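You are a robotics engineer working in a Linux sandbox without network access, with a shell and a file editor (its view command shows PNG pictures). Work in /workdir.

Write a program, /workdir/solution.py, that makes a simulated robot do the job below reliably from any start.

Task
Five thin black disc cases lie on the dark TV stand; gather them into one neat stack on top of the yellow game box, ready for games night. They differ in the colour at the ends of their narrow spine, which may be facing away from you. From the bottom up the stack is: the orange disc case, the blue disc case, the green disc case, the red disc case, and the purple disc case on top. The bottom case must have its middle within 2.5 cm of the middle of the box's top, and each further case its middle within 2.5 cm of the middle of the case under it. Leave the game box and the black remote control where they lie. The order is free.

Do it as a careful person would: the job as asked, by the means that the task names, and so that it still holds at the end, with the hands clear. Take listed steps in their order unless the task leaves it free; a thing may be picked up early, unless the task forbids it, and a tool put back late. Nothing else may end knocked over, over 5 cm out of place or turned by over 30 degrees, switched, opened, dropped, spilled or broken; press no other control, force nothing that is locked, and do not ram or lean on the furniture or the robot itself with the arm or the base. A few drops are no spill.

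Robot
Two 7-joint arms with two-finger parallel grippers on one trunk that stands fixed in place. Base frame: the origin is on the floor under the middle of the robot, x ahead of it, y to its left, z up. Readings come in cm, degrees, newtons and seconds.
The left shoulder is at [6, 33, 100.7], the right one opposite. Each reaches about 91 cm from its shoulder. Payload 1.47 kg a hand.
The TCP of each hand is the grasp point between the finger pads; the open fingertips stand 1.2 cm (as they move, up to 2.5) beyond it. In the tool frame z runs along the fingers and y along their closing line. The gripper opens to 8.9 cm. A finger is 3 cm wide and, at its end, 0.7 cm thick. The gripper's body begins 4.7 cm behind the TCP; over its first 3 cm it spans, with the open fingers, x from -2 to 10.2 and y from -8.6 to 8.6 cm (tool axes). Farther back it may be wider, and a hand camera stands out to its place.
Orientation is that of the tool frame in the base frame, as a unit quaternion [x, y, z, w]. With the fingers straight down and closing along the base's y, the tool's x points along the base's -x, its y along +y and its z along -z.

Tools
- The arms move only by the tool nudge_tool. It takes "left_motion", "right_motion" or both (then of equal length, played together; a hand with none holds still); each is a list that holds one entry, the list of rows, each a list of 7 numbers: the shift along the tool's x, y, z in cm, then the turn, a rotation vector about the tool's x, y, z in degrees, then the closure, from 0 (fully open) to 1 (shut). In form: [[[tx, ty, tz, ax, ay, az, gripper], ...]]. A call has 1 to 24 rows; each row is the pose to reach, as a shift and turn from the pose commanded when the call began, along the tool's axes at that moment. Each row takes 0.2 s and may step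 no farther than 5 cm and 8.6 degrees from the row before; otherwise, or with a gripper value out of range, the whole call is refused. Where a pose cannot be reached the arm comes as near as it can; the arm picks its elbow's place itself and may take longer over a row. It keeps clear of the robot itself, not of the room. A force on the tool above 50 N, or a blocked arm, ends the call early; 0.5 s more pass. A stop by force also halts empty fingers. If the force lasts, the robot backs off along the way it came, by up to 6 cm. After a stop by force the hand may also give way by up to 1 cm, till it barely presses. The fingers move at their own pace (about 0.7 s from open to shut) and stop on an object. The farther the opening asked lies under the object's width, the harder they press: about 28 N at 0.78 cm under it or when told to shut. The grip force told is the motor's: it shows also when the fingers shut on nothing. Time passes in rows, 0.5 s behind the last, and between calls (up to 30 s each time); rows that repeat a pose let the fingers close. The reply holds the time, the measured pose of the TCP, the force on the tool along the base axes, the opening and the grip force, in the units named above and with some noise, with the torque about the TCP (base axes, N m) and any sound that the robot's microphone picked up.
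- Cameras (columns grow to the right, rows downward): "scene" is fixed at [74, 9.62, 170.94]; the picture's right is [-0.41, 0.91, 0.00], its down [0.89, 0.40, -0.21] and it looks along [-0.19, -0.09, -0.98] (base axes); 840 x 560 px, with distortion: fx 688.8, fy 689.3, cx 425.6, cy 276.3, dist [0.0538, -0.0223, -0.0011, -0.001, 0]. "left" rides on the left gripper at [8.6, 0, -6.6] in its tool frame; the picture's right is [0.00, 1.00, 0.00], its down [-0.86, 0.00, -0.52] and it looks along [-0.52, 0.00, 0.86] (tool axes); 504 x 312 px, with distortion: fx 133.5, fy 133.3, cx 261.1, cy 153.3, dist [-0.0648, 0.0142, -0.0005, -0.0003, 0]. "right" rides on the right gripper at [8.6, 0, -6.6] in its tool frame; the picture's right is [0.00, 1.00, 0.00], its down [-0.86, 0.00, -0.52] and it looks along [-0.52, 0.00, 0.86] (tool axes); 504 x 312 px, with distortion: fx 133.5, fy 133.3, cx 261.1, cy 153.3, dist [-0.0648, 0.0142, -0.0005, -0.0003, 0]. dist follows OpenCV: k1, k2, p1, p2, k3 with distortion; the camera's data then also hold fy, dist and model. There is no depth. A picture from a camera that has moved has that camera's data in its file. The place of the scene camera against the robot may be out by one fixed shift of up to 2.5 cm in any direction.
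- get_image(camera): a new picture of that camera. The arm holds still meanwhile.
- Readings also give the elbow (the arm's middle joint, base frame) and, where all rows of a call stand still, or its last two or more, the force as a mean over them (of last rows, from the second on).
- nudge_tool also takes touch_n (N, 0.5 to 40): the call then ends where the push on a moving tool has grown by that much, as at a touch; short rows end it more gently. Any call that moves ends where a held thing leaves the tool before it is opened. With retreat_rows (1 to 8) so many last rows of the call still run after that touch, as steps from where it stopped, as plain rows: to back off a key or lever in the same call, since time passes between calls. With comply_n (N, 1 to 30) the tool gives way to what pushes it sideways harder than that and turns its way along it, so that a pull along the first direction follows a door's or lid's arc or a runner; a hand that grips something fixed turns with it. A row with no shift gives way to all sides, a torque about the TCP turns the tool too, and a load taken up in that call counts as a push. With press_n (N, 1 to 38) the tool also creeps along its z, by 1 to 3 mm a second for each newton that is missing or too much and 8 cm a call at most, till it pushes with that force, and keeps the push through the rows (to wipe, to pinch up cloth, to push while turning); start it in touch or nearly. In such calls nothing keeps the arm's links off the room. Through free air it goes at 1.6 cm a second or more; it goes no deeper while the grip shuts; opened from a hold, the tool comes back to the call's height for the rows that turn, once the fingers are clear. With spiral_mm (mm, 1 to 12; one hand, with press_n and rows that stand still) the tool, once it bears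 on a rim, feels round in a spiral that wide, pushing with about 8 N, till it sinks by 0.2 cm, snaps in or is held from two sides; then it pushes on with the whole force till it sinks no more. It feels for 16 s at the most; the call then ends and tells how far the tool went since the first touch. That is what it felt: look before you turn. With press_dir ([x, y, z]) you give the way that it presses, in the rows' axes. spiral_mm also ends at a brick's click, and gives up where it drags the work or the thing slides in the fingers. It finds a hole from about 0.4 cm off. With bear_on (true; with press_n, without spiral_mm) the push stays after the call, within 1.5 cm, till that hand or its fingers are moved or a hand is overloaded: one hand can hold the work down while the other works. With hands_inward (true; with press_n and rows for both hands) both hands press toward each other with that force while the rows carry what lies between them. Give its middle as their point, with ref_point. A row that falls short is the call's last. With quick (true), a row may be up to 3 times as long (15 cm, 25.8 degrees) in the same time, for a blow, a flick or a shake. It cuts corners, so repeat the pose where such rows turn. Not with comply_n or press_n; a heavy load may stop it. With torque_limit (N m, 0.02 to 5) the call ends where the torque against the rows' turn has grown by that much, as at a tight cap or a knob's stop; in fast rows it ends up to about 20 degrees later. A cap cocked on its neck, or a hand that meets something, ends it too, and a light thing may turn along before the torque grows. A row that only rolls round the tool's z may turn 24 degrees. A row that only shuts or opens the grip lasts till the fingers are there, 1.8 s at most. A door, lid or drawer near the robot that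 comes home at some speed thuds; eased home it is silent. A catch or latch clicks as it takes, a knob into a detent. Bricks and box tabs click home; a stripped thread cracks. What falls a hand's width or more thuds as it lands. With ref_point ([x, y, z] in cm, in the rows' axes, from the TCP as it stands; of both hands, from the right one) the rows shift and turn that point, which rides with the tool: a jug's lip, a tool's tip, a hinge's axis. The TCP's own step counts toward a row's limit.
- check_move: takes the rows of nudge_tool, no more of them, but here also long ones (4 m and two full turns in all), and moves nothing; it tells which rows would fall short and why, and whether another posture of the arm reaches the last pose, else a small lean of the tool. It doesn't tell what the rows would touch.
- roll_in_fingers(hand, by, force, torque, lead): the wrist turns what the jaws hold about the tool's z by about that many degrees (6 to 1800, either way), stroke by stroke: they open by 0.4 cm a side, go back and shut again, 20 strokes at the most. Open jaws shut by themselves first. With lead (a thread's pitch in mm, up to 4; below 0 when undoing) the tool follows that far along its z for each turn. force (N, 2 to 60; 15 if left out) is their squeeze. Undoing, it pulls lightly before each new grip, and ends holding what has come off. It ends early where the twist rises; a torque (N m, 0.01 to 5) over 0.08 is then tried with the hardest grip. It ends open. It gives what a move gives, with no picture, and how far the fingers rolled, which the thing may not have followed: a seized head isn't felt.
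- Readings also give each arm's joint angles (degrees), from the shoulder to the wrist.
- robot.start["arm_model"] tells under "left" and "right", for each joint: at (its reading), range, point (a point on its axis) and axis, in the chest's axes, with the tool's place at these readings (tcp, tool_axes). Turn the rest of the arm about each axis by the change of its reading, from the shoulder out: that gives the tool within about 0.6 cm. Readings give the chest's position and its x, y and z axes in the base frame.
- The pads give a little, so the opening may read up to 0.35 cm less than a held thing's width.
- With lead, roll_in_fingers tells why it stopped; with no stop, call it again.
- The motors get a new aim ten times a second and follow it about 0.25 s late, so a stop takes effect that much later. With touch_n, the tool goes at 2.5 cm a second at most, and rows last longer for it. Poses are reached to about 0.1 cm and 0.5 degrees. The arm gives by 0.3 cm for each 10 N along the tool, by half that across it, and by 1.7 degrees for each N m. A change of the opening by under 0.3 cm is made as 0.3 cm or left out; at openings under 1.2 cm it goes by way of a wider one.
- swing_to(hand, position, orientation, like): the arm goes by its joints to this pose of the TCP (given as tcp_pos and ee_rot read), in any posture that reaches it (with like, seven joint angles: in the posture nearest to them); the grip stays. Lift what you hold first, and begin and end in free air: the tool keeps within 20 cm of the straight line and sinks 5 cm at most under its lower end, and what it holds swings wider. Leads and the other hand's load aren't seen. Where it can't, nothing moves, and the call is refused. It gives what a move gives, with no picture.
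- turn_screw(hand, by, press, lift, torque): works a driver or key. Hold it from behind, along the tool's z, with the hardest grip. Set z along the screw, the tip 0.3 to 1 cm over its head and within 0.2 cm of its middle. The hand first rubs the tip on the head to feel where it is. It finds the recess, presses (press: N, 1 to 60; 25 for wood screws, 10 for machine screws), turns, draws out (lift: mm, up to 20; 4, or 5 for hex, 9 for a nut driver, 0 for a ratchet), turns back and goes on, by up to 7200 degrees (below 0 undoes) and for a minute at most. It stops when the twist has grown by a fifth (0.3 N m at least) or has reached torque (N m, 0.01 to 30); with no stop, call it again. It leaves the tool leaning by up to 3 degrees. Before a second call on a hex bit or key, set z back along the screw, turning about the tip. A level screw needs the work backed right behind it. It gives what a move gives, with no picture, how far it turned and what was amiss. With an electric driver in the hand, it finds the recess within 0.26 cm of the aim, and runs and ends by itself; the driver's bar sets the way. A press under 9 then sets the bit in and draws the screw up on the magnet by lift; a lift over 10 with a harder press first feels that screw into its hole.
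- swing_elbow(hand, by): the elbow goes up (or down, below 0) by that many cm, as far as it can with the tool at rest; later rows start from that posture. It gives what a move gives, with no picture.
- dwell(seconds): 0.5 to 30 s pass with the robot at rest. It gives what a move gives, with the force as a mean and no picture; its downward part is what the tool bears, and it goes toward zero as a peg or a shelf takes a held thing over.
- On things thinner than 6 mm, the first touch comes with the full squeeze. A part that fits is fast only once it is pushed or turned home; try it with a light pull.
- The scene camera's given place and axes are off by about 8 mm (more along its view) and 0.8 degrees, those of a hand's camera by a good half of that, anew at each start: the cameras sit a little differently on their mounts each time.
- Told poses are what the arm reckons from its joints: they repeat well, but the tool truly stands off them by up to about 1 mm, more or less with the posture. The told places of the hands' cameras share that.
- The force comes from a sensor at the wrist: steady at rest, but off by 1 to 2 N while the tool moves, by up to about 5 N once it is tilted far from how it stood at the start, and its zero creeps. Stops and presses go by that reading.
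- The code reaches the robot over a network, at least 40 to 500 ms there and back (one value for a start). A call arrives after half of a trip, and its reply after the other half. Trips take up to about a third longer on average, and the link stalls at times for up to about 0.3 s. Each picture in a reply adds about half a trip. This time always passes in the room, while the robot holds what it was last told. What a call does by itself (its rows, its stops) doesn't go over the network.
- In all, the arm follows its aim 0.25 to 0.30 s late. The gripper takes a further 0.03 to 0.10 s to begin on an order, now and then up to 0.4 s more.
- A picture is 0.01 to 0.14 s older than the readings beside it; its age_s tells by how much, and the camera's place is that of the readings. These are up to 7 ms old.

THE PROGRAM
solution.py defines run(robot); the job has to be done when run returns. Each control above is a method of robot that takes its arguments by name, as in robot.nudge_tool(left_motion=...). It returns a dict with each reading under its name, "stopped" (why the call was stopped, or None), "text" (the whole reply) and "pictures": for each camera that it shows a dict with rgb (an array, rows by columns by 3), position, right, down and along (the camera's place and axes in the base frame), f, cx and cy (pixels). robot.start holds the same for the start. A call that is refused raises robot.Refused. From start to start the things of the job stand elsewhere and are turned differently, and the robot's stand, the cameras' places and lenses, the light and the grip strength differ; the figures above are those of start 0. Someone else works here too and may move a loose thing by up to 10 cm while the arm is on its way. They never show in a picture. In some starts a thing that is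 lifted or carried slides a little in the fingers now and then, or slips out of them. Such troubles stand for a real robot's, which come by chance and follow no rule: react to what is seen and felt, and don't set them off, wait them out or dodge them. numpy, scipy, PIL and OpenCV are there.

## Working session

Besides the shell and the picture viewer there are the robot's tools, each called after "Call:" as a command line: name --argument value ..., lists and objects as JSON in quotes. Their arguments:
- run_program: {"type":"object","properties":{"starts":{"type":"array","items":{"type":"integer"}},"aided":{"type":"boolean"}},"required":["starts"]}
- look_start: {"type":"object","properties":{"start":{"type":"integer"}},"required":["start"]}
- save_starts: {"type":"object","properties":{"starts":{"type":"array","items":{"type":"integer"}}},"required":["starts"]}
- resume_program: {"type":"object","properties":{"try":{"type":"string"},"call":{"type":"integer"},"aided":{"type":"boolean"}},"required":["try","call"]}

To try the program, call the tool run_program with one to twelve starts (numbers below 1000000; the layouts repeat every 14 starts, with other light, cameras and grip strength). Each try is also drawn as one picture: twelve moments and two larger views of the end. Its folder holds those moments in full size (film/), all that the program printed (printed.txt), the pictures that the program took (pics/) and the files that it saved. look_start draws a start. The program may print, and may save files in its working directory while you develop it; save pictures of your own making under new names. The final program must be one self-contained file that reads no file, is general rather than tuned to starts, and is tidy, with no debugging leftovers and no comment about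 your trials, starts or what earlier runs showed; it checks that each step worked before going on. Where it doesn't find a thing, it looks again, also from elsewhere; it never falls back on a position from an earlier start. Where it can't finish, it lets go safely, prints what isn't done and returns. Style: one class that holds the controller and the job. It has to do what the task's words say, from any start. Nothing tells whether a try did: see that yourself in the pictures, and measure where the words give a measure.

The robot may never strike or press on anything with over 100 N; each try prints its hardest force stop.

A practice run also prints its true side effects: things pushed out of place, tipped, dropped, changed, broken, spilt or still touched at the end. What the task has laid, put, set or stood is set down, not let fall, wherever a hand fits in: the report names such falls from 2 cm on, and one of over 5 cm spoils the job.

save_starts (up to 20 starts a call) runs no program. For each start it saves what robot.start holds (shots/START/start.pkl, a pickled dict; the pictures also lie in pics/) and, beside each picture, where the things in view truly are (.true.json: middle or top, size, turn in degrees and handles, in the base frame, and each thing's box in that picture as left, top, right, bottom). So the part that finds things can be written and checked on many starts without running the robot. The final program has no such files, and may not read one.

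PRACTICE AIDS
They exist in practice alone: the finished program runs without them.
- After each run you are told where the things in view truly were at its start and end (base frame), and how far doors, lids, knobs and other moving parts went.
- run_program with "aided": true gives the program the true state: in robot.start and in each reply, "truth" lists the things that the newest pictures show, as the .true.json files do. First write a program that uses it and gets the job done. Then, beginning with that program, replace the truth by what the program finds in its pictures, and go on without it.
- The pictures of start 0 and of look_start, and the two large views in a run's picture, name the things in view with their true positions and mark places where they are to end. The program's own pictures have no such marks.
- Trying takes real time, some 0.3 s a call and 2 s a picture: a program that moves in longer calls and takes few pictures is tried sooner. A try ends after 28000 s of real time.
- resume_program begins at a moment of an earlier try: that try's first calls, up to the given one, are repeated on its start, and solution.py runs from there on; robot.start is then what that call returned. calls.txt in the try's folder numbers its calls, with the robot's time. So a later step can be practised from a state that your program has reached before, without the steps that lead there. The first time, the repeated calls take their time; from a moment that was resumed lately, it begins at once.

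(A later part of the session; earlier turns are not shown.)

Call:
run_program --starts '[43,45,47,48,49,50,52,53,54,55]' --aided true

```text
start 43: the program ran to its end; ended at 366 s after 220 calls; force stops 0; side effects: none; picture: runs/011_start43/film.png
truly, at the start (base frame, cm): disc case middle [58.0, 1.7, 68.3], turned 90.0 degrees; board game box middle [82.4, 4.2, 70.1], turned 41.0 degrees; disc case middle [58.0, 20.7, 68.3], turned 90.0 degrees; disc case middle [58.0, -17.3, 68.3], turned 90.0 degrees; disc case middle [58.0, -35.3, 68.3], turned -90.0 degrees; disc case middle [58.0, 38.7, 68.3], turned 90.0 degrees; remote control middle [82.0, -25.0, 68.5], turned -90.0 degrees
truly, at the end (base frame, cm): disc case middle [82.3, 4.5, 73.3], turned -122.0 degrees; board game box middle [82.4, 4.2, 70.1], turned 41.0 degrees; disc case middle [82.5, 4.5, 74.7], turned -124.0 degrees; disc case middle [82.6, 4.5, 76.1], turned -119.0 degrees; disc case middle [82.3, 4.4, 77.5], turned -119.0 degrees; disc case middle [52.3, 38.8, 68.3], turned 0.0 degrees
truly, parts that move: router front aerial turns from 0 (shut) to 75 (open) degrees: 0 at the start, 0 to 0 on the way, 0 at the end; backup battery power button slides from 0 (shut) to 3 (open) mm: -0 at the start, -0 to -0 on the way, -0 at the end; backup battery test button slides from 0 (shut) to 3 (open) mm: -0 at the start, -0 to -0 on the way, -0 at the end
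Setback: the left hand fell short of [46.  38.8 68.3].
Setback: the left hand fell short of [46.1 38.6 68.3].
Setback: the left hand fell short of [46.  38.6 68.3].
Setback: the left hand fell short of [46.  38.6 68.3].
Setback: the left hand fell short of [46.1 38.6 68.3].
Not done: not stacked are purple.

start 45: the program ran to its end; ended at 328 s after 188 calls; force stops 0; side effects: none; picture: runs/011_start45/film.png
truly, at the start (base frame, cm): disc case middle [58.0, -3.3, 68.3], turned 90.0 degrees; board game box middle [79.0, -2.0, 70.1], turned 142.0 degrees; disc case middle [58.0, 15.7, 68.3], turned 90.0 degrees; disc case middle [58.0, -22.3, 68.3], turned 90.0 degrees; disc case middle [58.0, -40.3, 68.3], turned -90.0 degrees; disc case middle [58.0, 33.7, 68.3], turned 90.0 degrees; remote control middle [82.0, -30.0, 68.5], turned -90.0 degrees
truly, at the end (base frame, cm): disc case middle [79.3, -2.3, 73.3], turned -117.0 degrees; board game box middle [79.0, -2.0, 70.1], turned 142.0 degrees; disc case middle [79.3, -2.2, 74.7], turned -110.0 degrees; disc case middle [79.3, -2.2, 76.1], turned -105.0 degrees; disc case middle [79.2, -2.3, 77.5], turned -105.0 degrees; disc case middle [79.2, -2.1, 78.9], turned -105.0 degrees
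truly, parts that move: router front aerial turns from 0 (shut) to 75 (open) degrees: 0 at the start, 0 to 0 on the way, 0 at the end; router power button slides from 0 (shut) to 3 (open) mm: -0 at the start, -0 to -0 on the way, -0 at the end; router pairing button slides from 0 (shut) to 3 (open) mm: -0 at the start, -0 to -0 on the way, -0 at the end; backup battery power button slides from 0 (shut) to 3 (open) mm: -0 at the start, -0 to -0 on the way, -0 at the end; backup battery test button slides from 0 (shut) to 3 (open) mm: -0 at the start, -0 to -0 on the way, -0 at the end
Done: all five cases are stacked on the box.

start 47: the program ran to its end; ended at 356 s after 188 calls; force stops 0; side effects: none; picture: runs/011_start47/film.png
truly, at the start (base frame, cm): disc case middle [63.0, -3.3, 68.3], turned 90.0 degrees; board game box middle [80.8, -1.2, 70.1], turned 104.0 degrees; disc case middle [63.0, 15.7, 68.3], turned 90.0 degrees; disc case middle [63.0, -22.3, 68.3], turned 90.0 degrees; disc case middle [63.0, -40.3, 68.3], turned -90.0 degrees; disc case middle [63.0, 33.7, 68.3], turned 90.0 degrees; remote control middle [87.0, -30.0, 68.5], turned -90.0 degrees
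truly, at the end (base frame, cm): disc case middle [80.8, -1.1, 73.3], turned 157.0 degrees; board game box middle [80.8, -1.2, 70.1], turned 104.0 degrees; disc case middle [81.1, -1.1, 74.7], turned -66.0 degrees; disc case middle [80.9, -1.2, 76.1], turned -63.0 degrees; disc case middle [80.8, -1.2, 77.5], turned -62.0 degrees; disc case middle [80.6, -1.2, 78.9], turned -62.0 degrees
truly, parts that move: router front aerial turns from 0 (shut) to 75 (open) degrees: 0 at the start, 0 to 0 on the way, 0 at the end; backup battery power button slides from 0 (shut) to 3 (open) mm: -0 at the start, -0 to -0 on the way, -0 at the end; router power button slides from 0 (shut) to 3 (open) mm: -0 at the start, -0 to -0 on the way, -0 at the end; router pairing button slides from 0 (shut) to 3 (open) mm: -0 at the start, -0 to -0 on the way, -0 at the end; router rear aerial turns from 0 (shut) to 75 (open) degrees: 0 at the start, 0 to 0 on the way, 0 at the end; backup battery test button slides from 0 (shut) to 3 (open) mm: -0 at the start, -0 to -0 on the way, -0 at the end
Done: all five cases are stacked on the box.

start 48: the program ran to its end; ended at 349 s after 204 calls; force stops 0; side effects: disc case on the floor; disc case was dropped, not set down; picture: runs/011_start48/film.png
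truly, at the start (base frame, cm): disc case middle [63.0, 1.7, 68.3], turned 90.0 degrees; board game box middle [80.1, 6.3, 70.1], turned -72.0 degrees; disc case middle [63.0, 20.7, 68.3], turned 90.0 degrees; disc case middle [63.0, -17.3, 68.3], turned 90.0 degrees; disc case middle [63.0, -35.3, 68.3], turned -90.0 degrees; disc case middle [63.0, 38.7, 68.3], turned 90.0 degrees; remote control middle [87.0, -25.0, 68.5], turned -90.0 degrees
truly, at the end (base frame, cm): disc case middle [80.1, 6.2, 73.3], turned -119.0 degrees; board game box middle [80.1, 6.3, 70.1], turned -72.0 degrees; disc case middle [80.2, 6.5, 74.7], turned -112.0 degrees; disc case middle [30.0, -11.3, 1.3], turned -177.0 degrees; disc case middle [63.0, -35.3, 68.3], turned -90.0 degrees; disc case middle [63.0, 38.7, 68.3], turned 90.0 degrees
truly, parts that move: router front aerial turns from 0 (shut) to 75 (open) degrees: 0 at the start, 0 to 0 on the way, 0 at the end; power strip switch slides from 0 (shut) to 12 (open) mm: 12 at the start, 12 to 12 on the way, 12 at the end; backup battery power button slides from 0 (shut) to 3 (open) mm: -0 at the start, -0 to -0 on the way, -0 at the end; backup battery test button slides from 0 (shut) to 3 (open) mm: -0 at the start, -0 to -0 on the way, -0 at the end
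Setback: it found no way there; nothing moved.
Setback: the green case cannot be found.
Setback: the green case cannot be found.
Setback: the green case cannot be found.
Setback: the green case cannot be found.
Not done: not stacked are green, red, purple.

start 49: the program ran to its end; ended at 596 s after 342 calls; force stops 0; side effects: disc case was dropped, not set down; picture: runs/011_start49/film.png
truly, at the start (base frame, cm): disc case middle [58.0, 6.7, 68.3], turned 90.0 degrees; board game box middle [87.5, 9.2, 70.1], turned 63.0 degrees; disc case middle [58.0, 25.7, 68.3], turned 90.0 degrees; disc case middle [58.0, -12.3, 68.3], turned 90.0 degrees; disc case middle [58.0, -30.3, 68.3], turned -90.0 degrees; disc case middle [58.0, 43.7, 68.3], turned 90.0 degrees; remote control middle [82.0, -20.0, 68.5], turned -90.0 degrees
truly, at the end (base frame, cm): disc case middle [87.6, 6.2, 73.3], turned 151.0 degrees; board game box middle [87.5, 9.2, 70.1], turned 63.0 degrees; disc case middle [87.5, 10.7, 74.7], turned 151.0 degrees; disc case middle [52.9, 3.0, 74.7], turned -174.0 degrees; disc case middle [58.0, -30.3, 68.3], turned -90.0 degrees; disc case middle [58.0, 43.7, 68.3], turned 90.0 degrees
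truly, parts that move: router front aerial turns from 0 (shut) to 75 (open) degrees: 0 at the start, 0 to 0 on the way, 0 at the end; backup battery power button slides from 0 (shut) to 3 (open) mm: -0 at the start, -0 to -0 on the way, -0 at the end; backup battery test button slides from 0 (shut) to 3 (open) mm: -0 at the start, -0 to -0 on the way, -0 at the end; router power button slides from 0 (shut) to 3 (open) mm: -0 at the start, -0 to -0 on the way, -0 at the end
Centring the blue case.
Setback: it found no way there; nothing moved.
Centring the blue case.
Setback: the left hand fell short of [ 88.6 -16.6  77.8].
Centring the blue case.
Setback: the left hand fell short of [93.3 12.4 75.5].
Setback: the left hand fell short of [88.8  2.7 82.6].
Setback: the left hand fell short of [25.9 54.2 75.5].
Centring the blue case.
Setback: the left hand fell short of [20.4 42.  89.6].
Setback: the left hand fell short of [20.4 42.  89.6].
Setback: the left hand fell short of [20.4 42.  89.6].
Setback: the left hand fell short of [20.4 42.  89.6].
Setback: the left hand fell short of [20.4 42.  89.6].
Not done: not stacked are green, red, purple.

start 50: the program ran to its end; ended at 317 s after 187 calls; force stops 0; side effects: none; picture: runs/011_start50/film.png
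truly, at the start (base frame, cm): disc case middle [58.0, 1.7, 68.3], turned 90.0 degrees; board game box middle [77.4, 4.0, 70.1], turned 67.0 degrees; disc case middle [58.0, 20.7, 68.3], turned 90.0 degrees; disc case middle [58.0, -17.3, 68.3], turned 90.0 degrees; disc case middle [58.0, -35.3, 68.3], turned -90.0 degrees; disc case middle [58.0, 38.7, 68.3], turned 90.0 degrees; remote control middle [82.0, -25.0, 68.5], turned -90.0 degrees
truly, at the end (base frame, cm): disc case middle [77.5, 4.2, 73.3], turned 124.0 degrees; board game box middle [77.4, 4.0, 70.1], turned 67.0 degrees; disc case middle [77.5, 4.0, 74.7], turned -109.0 degrees; disc case middle [77.5, 4.1, 76.1], turned -97.0 degrees; disc case middle [77.5, 4.2, 77.5], turned -97.0 degrees; disc case middle [77.5, 4.3, 78.9], turned -97.0 degrees
truly, parts that move: router front aerial turns from 0 (shut) to 75 (open) degrees: 0 at the start, 0 to 0 on the way, 0 at the end; backup battery power button slides from 0 (shut) to 3 (open) mm: -0 at the start, -0 to -0 on the way, -0 at the end; router rear aerial turns from 0 (shut) to 75 (open) degrees: 0 at the start, 0 to 0 on the way, 0 at the end; backup battery test button slides from 0 (shut) to 3 (open) mm: -0 at the start, -0 to -0 on the way, -0 at the end
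Done: all five cases are stacked on the box.

start 52: the program ran to its end; ended at 328 s after 187 calls; force stops 0; side effects: none; picture: runs/011_start52/film.png
truly, at the start (base frame, cm): disc case middle [63.0, 6.7, 68.3], turned 90.0 degrees; board game box middle [81.7, 11.2, 70.1], turned 74.0 degrees; disc case middle [63.0, 25.7, 68.3], turned 90.0 degrees; disc case middle [63.0, -12.3, 68.3], turned 90.0 degrees; disc case middle [63.0, -30.3, 68.3], turned -90.0 degrees; disc case middle [63.0, 43.7, 68.3], turned 90.0 degrees
truly, at the end (base frame, cm): disc case middle [81.4, 11.0, 73.3], turned -23.0 degrees; board game box middle [81.7, 11.2, 70.1], turned 74.0 degrees; disc case middle [81.4, 11.1, 74.7], turned -26.0 degrees; disc case middle [81.3, 11.2, 76.1], turned -19.0 degrees; disc case middle [81.4, 11.0, 77.5], turned -12.0 degrees; disc case middle [81.3, 11.0, 78.9], turned -12.0 degrees
truly, parts that move: router front aerial turns from 0 (shut) to 75 (open) degrees: 0 at the start, 0 to 0 on the way, 0 at the end; router rear aerial turns from 0 (shut) to 75 (open) degrees: 0 at the start, 0 to 0 on the way, 0 at the end; backup battery power button slides from 0 (shut) to 3 (open) mm: -0 at the start, -0 to -0 on the way, -0 at the end; backup battery test button slides from 0 (shut) to 3 (open) mm: -0 at the start, -0 to -0 on the way, -0 at the end
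Done: all five cases are stacked on the box.

start 53: the program ran to its end; ended at 339 s after 203 calls; force stops 0; side effects: none; picture: runs/011_start53/film.png
truly, at the start (base frame, cm): disc case middle [58.0, -3.3, 68.3], turned 90.0 degrees; board game box middle [74.3, -0.3, 70.1], turned -93.0 degrees; disc case middle [58.0, 15.7, 68.3], turned 90.0 degrees; disc case middle [58.0, -22.3, 68.3], turned 90.0 degrees; disc case middle [58.0, -40.3, 68.3], turned -90.0 degrees; disc case middle [58.0, 33.7, 68.3], turned 90.0 degrees; remote control middle [82.0, -30.0, 68.5], turned -90.0 degrees
truly, at the end (base frame, cm): disc case middle [74.2, -0.2, 73.3], turned 146.0 degrees; board game box middle [74.3, -0.3, 70.1], turned -93.0 degrees; disc case middle [74.6, -0.2, 74.7], turned 82.0 degrees; disc case middle [74.3, -0.4, 76.1], turned -5.0 degrees; disc case middle [74.3, -0.4, 77.5], turned -42.0 degrees; disc case middle [74.2, 0.1, 78.9], turned -42.0 degrees
truly, parts that move: router front aerial turns from 0 (shut) to 75 (open) degrees: 0 at the start, 0 to 0 on the way, 0 at the end; backup battery power button slides from 0 (shut) to 3 (open) mm: -0 at the start, -0 to -0 on the way, -0 at the end; router power button slides from 0 (shut) to 3 (open) mm: -0 at the start, -0 to -0 on the way, -0 at the end; router pairing button slides from 0 (shut) to 3 (open) mm: -0 at the start, -0 to -0 on the way, -0 at the end; backup battery test button slides from 0 (shut) to 3 (open) mm: -0 at the start, -0 to -0 on the way, -0 at the end
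Done: all five cases are stacked on the box.

start 54: the program ran to its end; ended at 301 s after 188 calls; force stops 0; side effects: none; picture: runs/011_start54/film.png
truly, at the start (base frame, cm): disc case middle [63.0, -3.2, 68.3], turned 90.0 degrees; board game box middle [81.4, -0.3, 70.1], turned -78.0 degrees; disc case middle [63.0, 15.8, 68.3], turned 90.0 degrees; disc case middle [63.0, -22.2, 68.3], turned 90.0 degrees; disc case middle [63.0, -40.3, 68.3], turned -90.0 degrees; disc case middle [63.0, 33.8, 68.3], turned 90.0 degrees
truly, at the end (base frame, cm): disc case middle [81.3, -0.3, 73.3], turned -100.0 degrees; board game box middle [81.4, -0.3, 70.1], turned -78.0 degrees; disc case middle [81.5, 0.0, 74.7], turned -94.0 degrees; disc case middle [81.3, 0.1, 76.1], turned -91.0 degrees; disc case middle [81.4, -0.1, 77.5], turned -91.0 degrees; disc case middle [81.3, 0.0, 78.9], turned -91.0 degrees
truly, parts that move: router front aerial turns from 0 (shut) to 75 (open) degrees: 0 at the start, 0 to 0 on the way, 0 at the end; router power button slides from 0 (shut) to 3 (open) mm: -0 at the start, -0 to -0 on the way, -0 at the end; router pairing button slides from 0 (shut) to 3 (open) mm: -0 at the start, -0 to -0 on the way, -0 at the end; router rear aerial turns from 0 (shut) to 75 (open) degrees: 0 at the start, 0 to 0 on the way, 0 at the end; backup battery power button slides from 0 (shut) to 3 (open) mm: -0 at the start, -0 to -0 on the way, -0 at the end; backup battery test button slides from 0 (shut) to 3 (open) mm: -0 at the start, -0 to -0 on the way, -0 at the end
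Done: all five cases are stacked on the box.

start 55: the program ran to its end; ended at 364 s after 187 calls; force stops 0; side effects: none; picture: runs/011_start55/film.png
truly, at the start (base frame, cm): disc case middle [58.0, 1.7, 68.3], turned 90.0 degrees; board game box middle [76.8, 3.1, 70.1], turned 78.0 degrees; disc case middle [58.0, 20.7, 68.3], turned 90.0 degrees; disc case middle [58.0, -17.3, 68.3], turned 90.0 degrees; disc case middle [58.0, -35.3, 68.3], turned -90.0 degrees; disc case middle [58.0, 38.7, 68.3], turned 90.0 degrees
truly, at the end (base frame, cm): disc case middle [76.9, 3.0, 73.3], turned -156.0 degrees; board game box middle [76.8, 3.1, 70.1], turned 78.0 degrees; disc case middle [77.0, 3.2, 74.7], turned -148.0 degrees; disc case middle [77.0, 3.2, 76.1], turned -178.0 degrees; disc case middle [77.0, 3.1, 77.5], turned 160.0 degrees; disc case middle [76.8, 3.1, 78.9], turned 171.0 degrees
truly, parts that move: router front aerial turns from 0 (shut) to 75 (open) degrees: 0 at the start, 0 to 0 on the way, 0 at the end; backup battery power button slides from 0 (shut) to 3 (open) mm: -0 at the start, -0 to -0 on the way, -0 at the end; backup battery test button slides from 0 (shut) to 3 (open) mm: -0 at the start, -0 to -0 on the way, -0 at the end
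Done: all five cases are stacked on the box.
```

```bash
cd /workdir && echo 43; grep -m1 -B14 "Setback" runs/011_start43/log.txt | grep -v find| cut -c1-150; echo 48; grep -m1 -B16 -A12 "Setback" runs/011_start48/log.txt | cut -c1-170; echo 49;  grep -m1 -B26 -A28 "Centring" runs/011_start49/log.txt | grep -v find | cut -c1-150
```

```text
43
  290 l [53.97 38.67 71.52] e0.02 [1.7, -0.5, 3.8] gap 6.24  
  291 l [53.83 38.68 73.31] e0.25 [0.9, -0.5, -0.1] gap 6.2  
  292 l [49.93 38.72 86.1 ] e0.12 [1.0, -0.5, -0.4] gap 6.2  
    TRACK purple True [52.38 39.06  0.23] true [52.3 38.8 68.3] err [0.08 0.26]
  294 l [49.9  38.82 86.1 ] e0.10 [0.9, -0.4, -0.3] gap 6.2  
  295 l [48.   34.89 86.57] e0.12 [1.4, -0.6, -0.5] gap 6.2  
  swing left [50.05 27.38 85.62] [100.8, 42.5, -67.7, 161.9, -150.2, 63.0, -56.7]
  301 l [42.56 38.98 75.16] e0.16 [3.1, 1.3, 0.0] gap 4.41  
  303 l [42.51 39.12 69.16] e0.09 [2.1, 0.7, -0.4] gap 4.41  
    TRACK purple True [52.42 38.63  0.53] true [52.3 38.8 68.3] err [ 0.12 -0.17]
    votes [0.   0.   0.   0.   1.32]
  305 l [43.29 39.03 68.95] e2.84 [2.3, 1.1, -0.8] gap 4.41  
Setback: the left hand fell short of [46.  38.8 68.3].
48
    TRACK green True [76.05  6.19 -0.49] true [76.1  6.2 78.2] err [-0.05 -0.01]
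  186 r [69.87  6.55 77.12] e0.03 [0.1, -0.1, -0.8] gap 1.4  
  186 r [69.88  6.56 77.13] e0.02 [0.2, -0.4, -0.5] gap 3.51  
  188 r [65.09  6.57 77.21] e0.12 [0.3, -0.3, -0.6] gap 3.51  
  189 r [65.38  6.35 77.44] e0.65 [0.2, 0.0, 4.9] gap 1.48  
  190 r [65.38  6.35 77.44] e0.00 [0.1, -0.1, 5.0] gap 1.48  
  192 r [68.02  6.45 77.54] e2.57 [0.0, -0.4, 2.5] gap 1.43 stopped in row 6 (right hand): the force on the tool changed  
  194 r [61.96  6.48 80.52] e0.07 [0.1, -0.4, -0.9] gap 1.4  
  196 r [52.1  -3.81 85.7 ] e0.09 [0.0, -0.2, -0.9] gap 1.4  
The green case is on the stack.
    box (array([ 80.11,   6.28, 107.9 ]), np.float64(0.7777777777777778))
    box (array([ 80.12,   6.28, 107.9 ]), np.float64(0.7777777777777778))
    find scene 1.14+1.00[ 63.2 -34.8   0.4] 1.12+0.89[63.2 38.5  0.2] 0.97+0.47[79.6  6.7 -0.1] 0.86+0.61[ 56.1  -4.1 -86.8] 0.41+0.06[106.2  12.7  89.2] 0.40+0.17[ 82.5 
The green case has come off the stack.
    find scene 1.06+1.00[80.2  6.4  0.4]
    TRACK blue True [80.22  6.41  0.37] true [80.2  6.5 74.7] err [ 0.02 -0.09]
Setback: it found no way there; nothing moved.
  199 r [52.04 -3.82 85.67] e0.07 [0.3, -0.2, 0.0] gap 4.39  
  200 r [52.1  -3.79 85.67] e0.07 [0.3, -0.6, 0.0] gap 4.39  ['heard: thud']
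  200 r [51.97 -3.87 86.61] e0.10 [0.2, -0.3, -0.2] gap 4.39  
    box (array([ 80.11,   6.28, 107.93]), np.float64(0.7777777777777778))
    box (array([ 80.12,   6.28, 107.86]), np.float64(0.7777777777777778))
    find scene 1.14+1.00[ 63.2 -34.8   0.2] 1.11+0.92[63.2 38.5  0.2] 0.97+0.50[79.6  7.5  1. ] 0.40+0.06[106.2  12.7  89.2] 0.40+0.19[ 82.2 -57.2  -6. ]
    find scene 1.07+1.00[80.2  6.4  0.4]
    TRACK blue True [80.21  6.41  0.37] true [80.2  6.5 74.7] err [ 0.01 -0.09]
  swing right [ 39.04 -39.93  92.66] [-74.2, -22.2, 40.2, 142.4, -135.6, -41.4, 115.9]
    box (array([ 80.11,   6.28, 107.92]), np.float64(0.7777777777777778))
    box (array([ 80.12,   6.28, 107.86]), np.float64(0.7777777777777778))
    find scene 1.14+1.00[ 63.2 -34.8   0.3] 1.12+0.89[63.2 38.5  0.2] 0.97+0.50[79.6  7.5  1. ] 0.41+0.06[106.3  13.5  89.8] 0.40+0.17[ 82.6 -56.9  -2.2]
49
  185 r [54.51  9.12 78.54] e0.20 [0.2, 0.5, 0.2] gap 1.4  
    box (array([87.7 ,  8.92, 63.27]), np.float64(0.7222222222222222))
    box (array([87.7 ,  8.91, 63.21]), np.float64(0.75))
    TRACK blue True [88.    8.99 -0.  ] true [87.8  9.1 73.3] err [ 0.2  -0.11]
    TRACK green True [60.86  8.87 -0.94] true [60.5  9.1 78.2] err [ 0.36 -0.23]
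  189 r [77.69  9.18 78.53] e0.12 [0.0, 0.3, -0.5] gap 1.4  
    TRACK green True [87.41  8.62 -2.48] true [87.8  9.1 73.3] err [-0.39 -0.48]
  190 r [77.79  9.54 78.65] e0.11 [0.3, 0.4, -0.1] gap 1.4  
  192 r [77.74  9.61 77.  ] e0.07 [0.0, 0.5, -0.2] gap 1.4  
  192 r [77.76  9.61 77.04] e0.04 [0.2, 0.4, 0.4] gap 3.52  
  194 r [73.03  9.53 77.06] e0.09 [0.2, 0.5, 0.3] gap 3.52  
  195 r [73.32  9.18 77.49] e0.75 [0.3, 0.1, 5.5] gap 1.48  
  196 r [73.31  9.18 77.48] e0.01 [0.4, 0.2, 5.7] gap 1.48  
  199 r [78.21  9.12 77.07] e0.27 [-0.6, 0.4, 8.2] gap 1.6  
  200 r [72.05  8.94 79.18] e0.92 [-0.1, 0.3, 0.0] gap 1.4  
  202 r [47.41 -0.96 85.67] e0.07 [0.2, 0.1, 0.1] gap 1.4  
The green case is on the stack.
    box (array([87.7 ,  8.94, 63.1 ]), np.float64(0.75))
    box (array([87.7 ,  8.93, 63.17]), np.float64(0.75))
The green case has come off the stack.
    TRACK blue True [84.93  9.42 -5.13] true [84.7  9.8 74.7] err [ 0.23 -0.38]
Centring the blue case.
Setback: it found no way there; nothing moved.
  204 r [47.4  -0.93 85.64] e0.04 [-0.1, 0.1, 0.8] gap 4.4  
  205 r [47.4  -0.93 85.62] e0.02 [0.1, 0.1, 0.8] gap 4.4  
  206 r [47.39 -0.92 86.6 ] e0.02 [0.2, -0.2, 0.4] gap 4.4  
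    box (array([87.69,  8.94, 63.12]), np.float64(0.75))
    box (array([87.7 ,  8.93, 63.17]), np.float64(0.75))
    TRACK blue True [84.92  9.43 -4.98] true [84.7  9.8 74.7] err [ 0.22 -0.37]
Centring the blue case.
  swing right [ 38.95 -39.98  92.66] [-75.0, -22.5, 40.6, 142.6, -135.1, -41.8, 115.3]
  swing left [45.02  7.54 89.66] [46.9, -6.0, -5.6, 148.2, -106.8, 33.0, 134.0]
  220 l [85.71  9.06 84.7 ] e0.29 [0.1, -0.1, 0.2] gap 6.2  
  222 l [85.86  9.39 81.93] e0.17 [0.1, 0.0, 0.2] gap 6.2  
    TRACK blue False [84.92  9.43 -4.98] true [84.7  9.8 74.7] err [ 0.22 -0.37]
  223 l [85.81  9.18 87.88] e0.06 [0.1, 0.0, -0.1] gap 6.2  
    TRACK blue True [ 85.7   10.53 -92.06] true [84.7  9.8 74.7] err [1.   0.73]
  233 l [85.92  9.23 77.86] e0.76 [0.6, -0.4, 1.3] gap 6.2 stopped in row 13 (left hand): the force on the tool changed  
  234 l [85.88  9.28 77.86] e0.21 [0.4, -0.4, 3.2] gap 6.24  
  235 l [87.92  7.72 77.8 ] e0.13 [-0.8, 0.6, 3.7] gap 6.24  
  236 l [87.94  7.76 79.53] e0.27 [0.2, 0.3, 0.3] gap 6.2  
  237 l [84.78  8.9  86.23] e0.18 [0.0, 0.2, 0.0] gap 6.2  
    TRACK blue True [87.38  7.99  1.4 ] true [86.7  8.1 74.7] err [ 0.68 -0.11]
  238 l [84.79  8.91 86.21] e0.02 [0.0, 0.2, 0.0] gap 6.2  
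  241 l [48.27  8.92 86.66] e0.11 [-0.2, 0.0, 0.0] gap 6.2  
```

```bash
cd /workdir && ls && cat job.py
```

```text
__pycache__
aided1.py
build.py
ctl.txt
dev.txt
final.py
job.py
kin.py
mont.py
part_job.txt
part_see.txt
pics
plan.py
runs
see.py
shots
solution.py
start0
t.py
t1.py
t2.py
t3.py
t4.py
util.py
v
"""Stacks five disc cases on the game box, in the order of their spine colours.

A case is too wide for the jaws, so it is first slid out over the stand's front edge with
the fingertips, then pinched by its faces, set down just short of the stack and pushed flush.
Lengths are in cm, angles in degrees. A thing's pose is (x, y, yaw of its long side).
"""
import cv2
import numpy as np
from scipy.ndimage import gaussian_filter1d
from scipy.optimize import least_squares, linear_sum_assignment
from scipy.spatial.transform import Rotation as Rot

HUES = {'orange': 25, 'blue': 218, 'green': 131, 'red': 356, 'purple': 268}
ORDER = list(HUES)                      # from the bottom up
CASE = np.array([14.2, 12.5, 1.4])
BOX = np.array([24.0, 9.0, 5.0])
CAMERAS = ('scene', 'left', 'right')
SIDE = {'left': 1, 'right': -1}
ANY_TURN, SMALL_TURN = np.arange(-88, 90, 4), np.arange(-32, 33, 4)

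TIP = 2.45                              # fingertips beyond the TCP, jaws nearly shut
PRESS_HEIGHT = 2.5                      # TCP above a face that the steep hand's tips touch
BITE = 3.2                              # how far the fingers reach over a case
OVERHANG = 4.2                          # how far a case is slid out over the edge
OPEN, SPREAD, READY, RELEASE, SHUT = 0.0, 0.3, 0.5, 0.6, 1.0

# Joint ranges in which postures are sought, for a steep hand and for a level one.
STEEP = ([-60, 10, -70, 70, -60, -20, -60], [90, 80, 70, 150, 60, 60, 60])
LEVEL = ([-20, 20, -60, 70, -170, 30, -170], [100, 90, 60, 150, -100, 120, 170])


class CaseStacker:
    """The controller and the job. A step that didn't work raises RuntimeError."""

    def __init__(self, robot):
        self.robot = robot
        self.state = robot.start
        self.grip = {hand: OPEN for hand in SIDE}
        self.parked = set()
        self.fixes = {camera: np.zeros(6) for camera in CAMERAS}
        self.notes = []                 # outline points kept for the calibration
        self.table = None               # height of the stand's top
        self.felt = False               # whether that height has been touched
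        self.edge = None                # its front edge: x as a polynomial in y
        self.lanes = None               # the stretch of that edge known to bear a case
        self.box = None
        self.cases = {}                 # colour: pose
        self.stack = []                 # colours on the box, from the bottom up
        self.picked_at = None           # where the case in the hand was pinched

    # ---- Moving the arms ----

    @staticmethod
    def frame(pitch, roll=0, heading=0):
        """Tool axes for fingers that point `pitch` below the horizon; at roll 0 the camera is on top."""
        pitch, roll, heading = np.radians([pitch, roll, heading])
        z = np.array([np.cos(heading) * np.cos(pitch), np.sin(heading) * np.cos(pitch), -np.sin(pitch)])
        left = np.array([-np.sin(heading), np.cos(heading), 0])
        x = np.cross(z, left) * np.cos(roll) + left * np.sin(roll)
        return np.stack([x, np.cross(z, x), z], 1)

    def level(self, hand, pitch=0):
        """Tool axes with one finger above the other and the camera on the outer side."""
        return self.frame(pitch, 90 * SIDE[hand])

    def tcp(self, hand):
        return np.array(self.state[hand + '_tcp_pos'], float)

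    def tool_axes(self, hand):
        return Rot.from_quat(self.state[hand + '_ee_rot']).as_matrix()

    def holds_case(self, hand):
        return self.grip[hand] == SHUT and abs(self.state[hand + '_finger_gap'] - CASE[2]) < 0.45

    def move(self, hand, position, axes=None, grip=None, step=4.0, touch=None, exact=True):
        """Goes straight to a pose. Returns whether a touch of `touch` newtons ended the move."""
        if grip is not None:
            self.grip[hand] = grip
        axes = self.tool_axes(hand) if axes is None else axes
        options = {} if touch is None else {'touch_n': touch}
        self.parked.discard(hand)
        for _ in range(5):
            now = self.tool_axes(hand)
            shift = now.T @ (position - self.tcp(hand))
            turn = Rot.from_matrix(now.T @ axes).as_rotvec(degrees=True)
            count = max(1, int(np.ceil(max(np.linalg.norm(shift) / step, np.linalg.norm(turn) / min(8, 4 * step)))))
            rows = np.array([[*shift * k / count, *turn * k / count, self.grip[hand]] for k in range(1, min(count, 24) + 1)])
            self.state = self.robot.nudge_tool(**{hand + '_motion': [rows.tolist()]}, **options)
            stopped = self.state['stopped']
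            if stopped and touch and 'as much as was asked' in stopped:
                return True
            if stopped:
                raise RuntimeError(stopped)
            if count <= 24:
                break
        if exact and np.linalg.norm(position - self.tcp(hand)) > 1.5:
            raise RuntimeError(f'the {hand} hand fell short of {np.round(position, 1)}')
        return False

    def set_grip(self, hand, grip):
        self.move(hand, self.tcp(hand), grip=grip)

    def joint_step(self, hand, angles, position, axes, damping=0.1):
        """One least-motion step toward a pose for many postures: new angles, pose errors, joint places."""
        model, count = self.robot.start['arm_model'][hand], len(angles)
        turn = np.tile(np.eye(3), (count, 1, 1))
        shift = np.tile(np.array(self.robot.start['chest position'], float), (count, 1))
        joints, spins = [], []
        for angle, zero, point, axis in zip(angles.T, model['at'], np.array(model['point']), np.array(model['axis'])):
            joints.append(turn @ point + shift)
            spins.append(turn @ axis)
            swing = Rot.from_rotvec(np.radians(angle - zero)[:, None] * axis / np.linalg.norm(axis)).as_matrix()
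            shift = shift + np.einsum('bij,bj->bi', turn, point - swing @ point)
            turn = turn @ swing
        joints, spins = np.stack(joints, 1), np.stack(spins, 1)
        tcp, tool = turn @ np.array(model['tcp']) + shift, turn @ np.array(model['tool_axes']).T
        error = np.c_[position - tcp, 20 * Rot.from_matrix(axes @ tool.transpose(0, 2, 1)).as_rotvec()]
        jacobian = np.concatenate([np.cross(spins, tcp[:, None] - joints), 20 * spins], 2)
        gram = jacobian.transpose(0, 2, 1) @ jacobian + damping * np.eye(6)
        change = np.degrees(jacobian @ np.linalg.solve(gram, error[..., None]))[..., 0]
        change *= np.minimum(1, 20 / (np.abs(change).max(1, keepdims=True) + 1e-9))
        return angles + change, np.linalg.norm(error, axis=1), joints

    def posture_for(self, hand, way, family):
        """Joint angles at the way's first pose from which straight moves follow all of it best."""
        low, high = np.array(self.robot.start['arm_model'][hand]['range']).T
        angles = np.random.default_rng(0).uniform(*family, (300, 7))
        for _ in range(30):
            angles, error, joints = self.joint_step(hand, angles, *way[0], damping=2)
            angles = np.clip(angles, low, high)
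        angles = first = angles[error < 0.1]
        if not len(first):
            raise RuntimeError(f'the {hand} hand cannot reach {np.round(way[0][0], 1)}')
        room = np.full(len(first), 40.0)
        for (start, start_axes), (end, end_axes) in zip(way, way[1:] + way[-1:]):
            shift, turn = np.subtract(end, start), Rot.from_matrix(end_axes @ start_axes.T).as_rotvec()
            count = int(max(np.linalg.norm(shift) / 2.5, np.degrees(np.linalg.norm(turn)) / 5)) + 1
            for part in np.arange(1, count + 1) / count:
                position, axes = start + part * shift, Rot.from_rotvec(part * turn).as_matrix() @ start_axes
                for _ in range(3):
                    angles, error, joints = self.joint_step(hand, angles, position, axes)
                to_limits = np.minimum(angles - low, high - angles).min(1)
                wrist_up = 8 * (joints[:, 5, 2] - position[2] - 2)
                elbow_up = 3 * (joints[:, 3, 2] - self.table - 20)
                elbow_out = 3 * (joints[:, 3, 1] * SIDE[hand] - 2)
                room = np.minimum.reduce([room, to_limits, wrist_up, elbow_up, elbow_out, 40 - 100 * error])
        return first[np.argmax(room - 0.02 * np.abs(first - self.state[hand + '_joint angles']).sum(1))]

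    def swing(self, hand, way, family):
        """Goes by the joints to the way's first pose, in a posture that suits the rest of it."""
        position, axes = way[0]
        like = self.posture_for(hand, way, family)
        self.parked.discard(hand)
        self.state = self.robot.swing_to(hand=hand, position=[float(v) for v in position],
                                         orientation=Rot.from_matrix(axes).as_quat().tolist(), like=like.tolist())
        if self.state['stopped'] or np.linalg.norm(position - self.tcp(hand)) > 1.5:
            raise RuntimeError(f"the {hand} arm's swing did not arrive: {self.state['stopped']}")

    def park_pose(self, hand):
        return np.array([39, 40 * SIDE[hand], self.table + 25]), self.frame(65)

    def park(self, hand):
        if hand not in self.parked:
            self.swing(hand, [self.park_pose(hand)], STEEP)
            self.parked.add(hand)

    def hand_for(self, y):
        """The hand on that side, with the other one parked out of its way."""
        hand, other = ('left', 'right') if y > 0 else ('right', 'left')
        self.park(other)
        return hand

    def withdraw(self, hand):
        """Takes an empty hand out from between things, up, and back to the front of the stand."""
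        is_level = abs(self.tool_axes(hand)[2, 1]) > 0.7
        if is_level and self.tcp(hand)[2] < self.table + 5:
            back = min(3, self.tcp(hand)[0] - self.edge_x(self.tcp(hand)[1]) + 7)
            self.move(hand, self.tcp(hand) + [-back, 0, 0.8], self.level(hand, 24), step=2, exact=False)
        elif is_level and self.tcp(hand)[0] > self.edge_x(self.tcp(hand)[1]) + 5:
            self.move(hand, self.tcp(hand) - [5, 0, 0], step=2, exact=False)
        axes = self.level(hand, 10) if is_level else None
        x, y, z = self.tcp(hand)
        self.move(hand, np.array([x, y, max(z, self.table + 14)]), axes, exact=False)
        self.move(hand, np.array([min(x, self.edge_x(y) - 2), np.clip(y, -35, 35), self.table + 19]), exact=False)

    # ---- Pictures ----

#SEE

    # ---- Getting to know the scene ----

#JOB


def run(robot):
    CaseStacker(robot).run()
```

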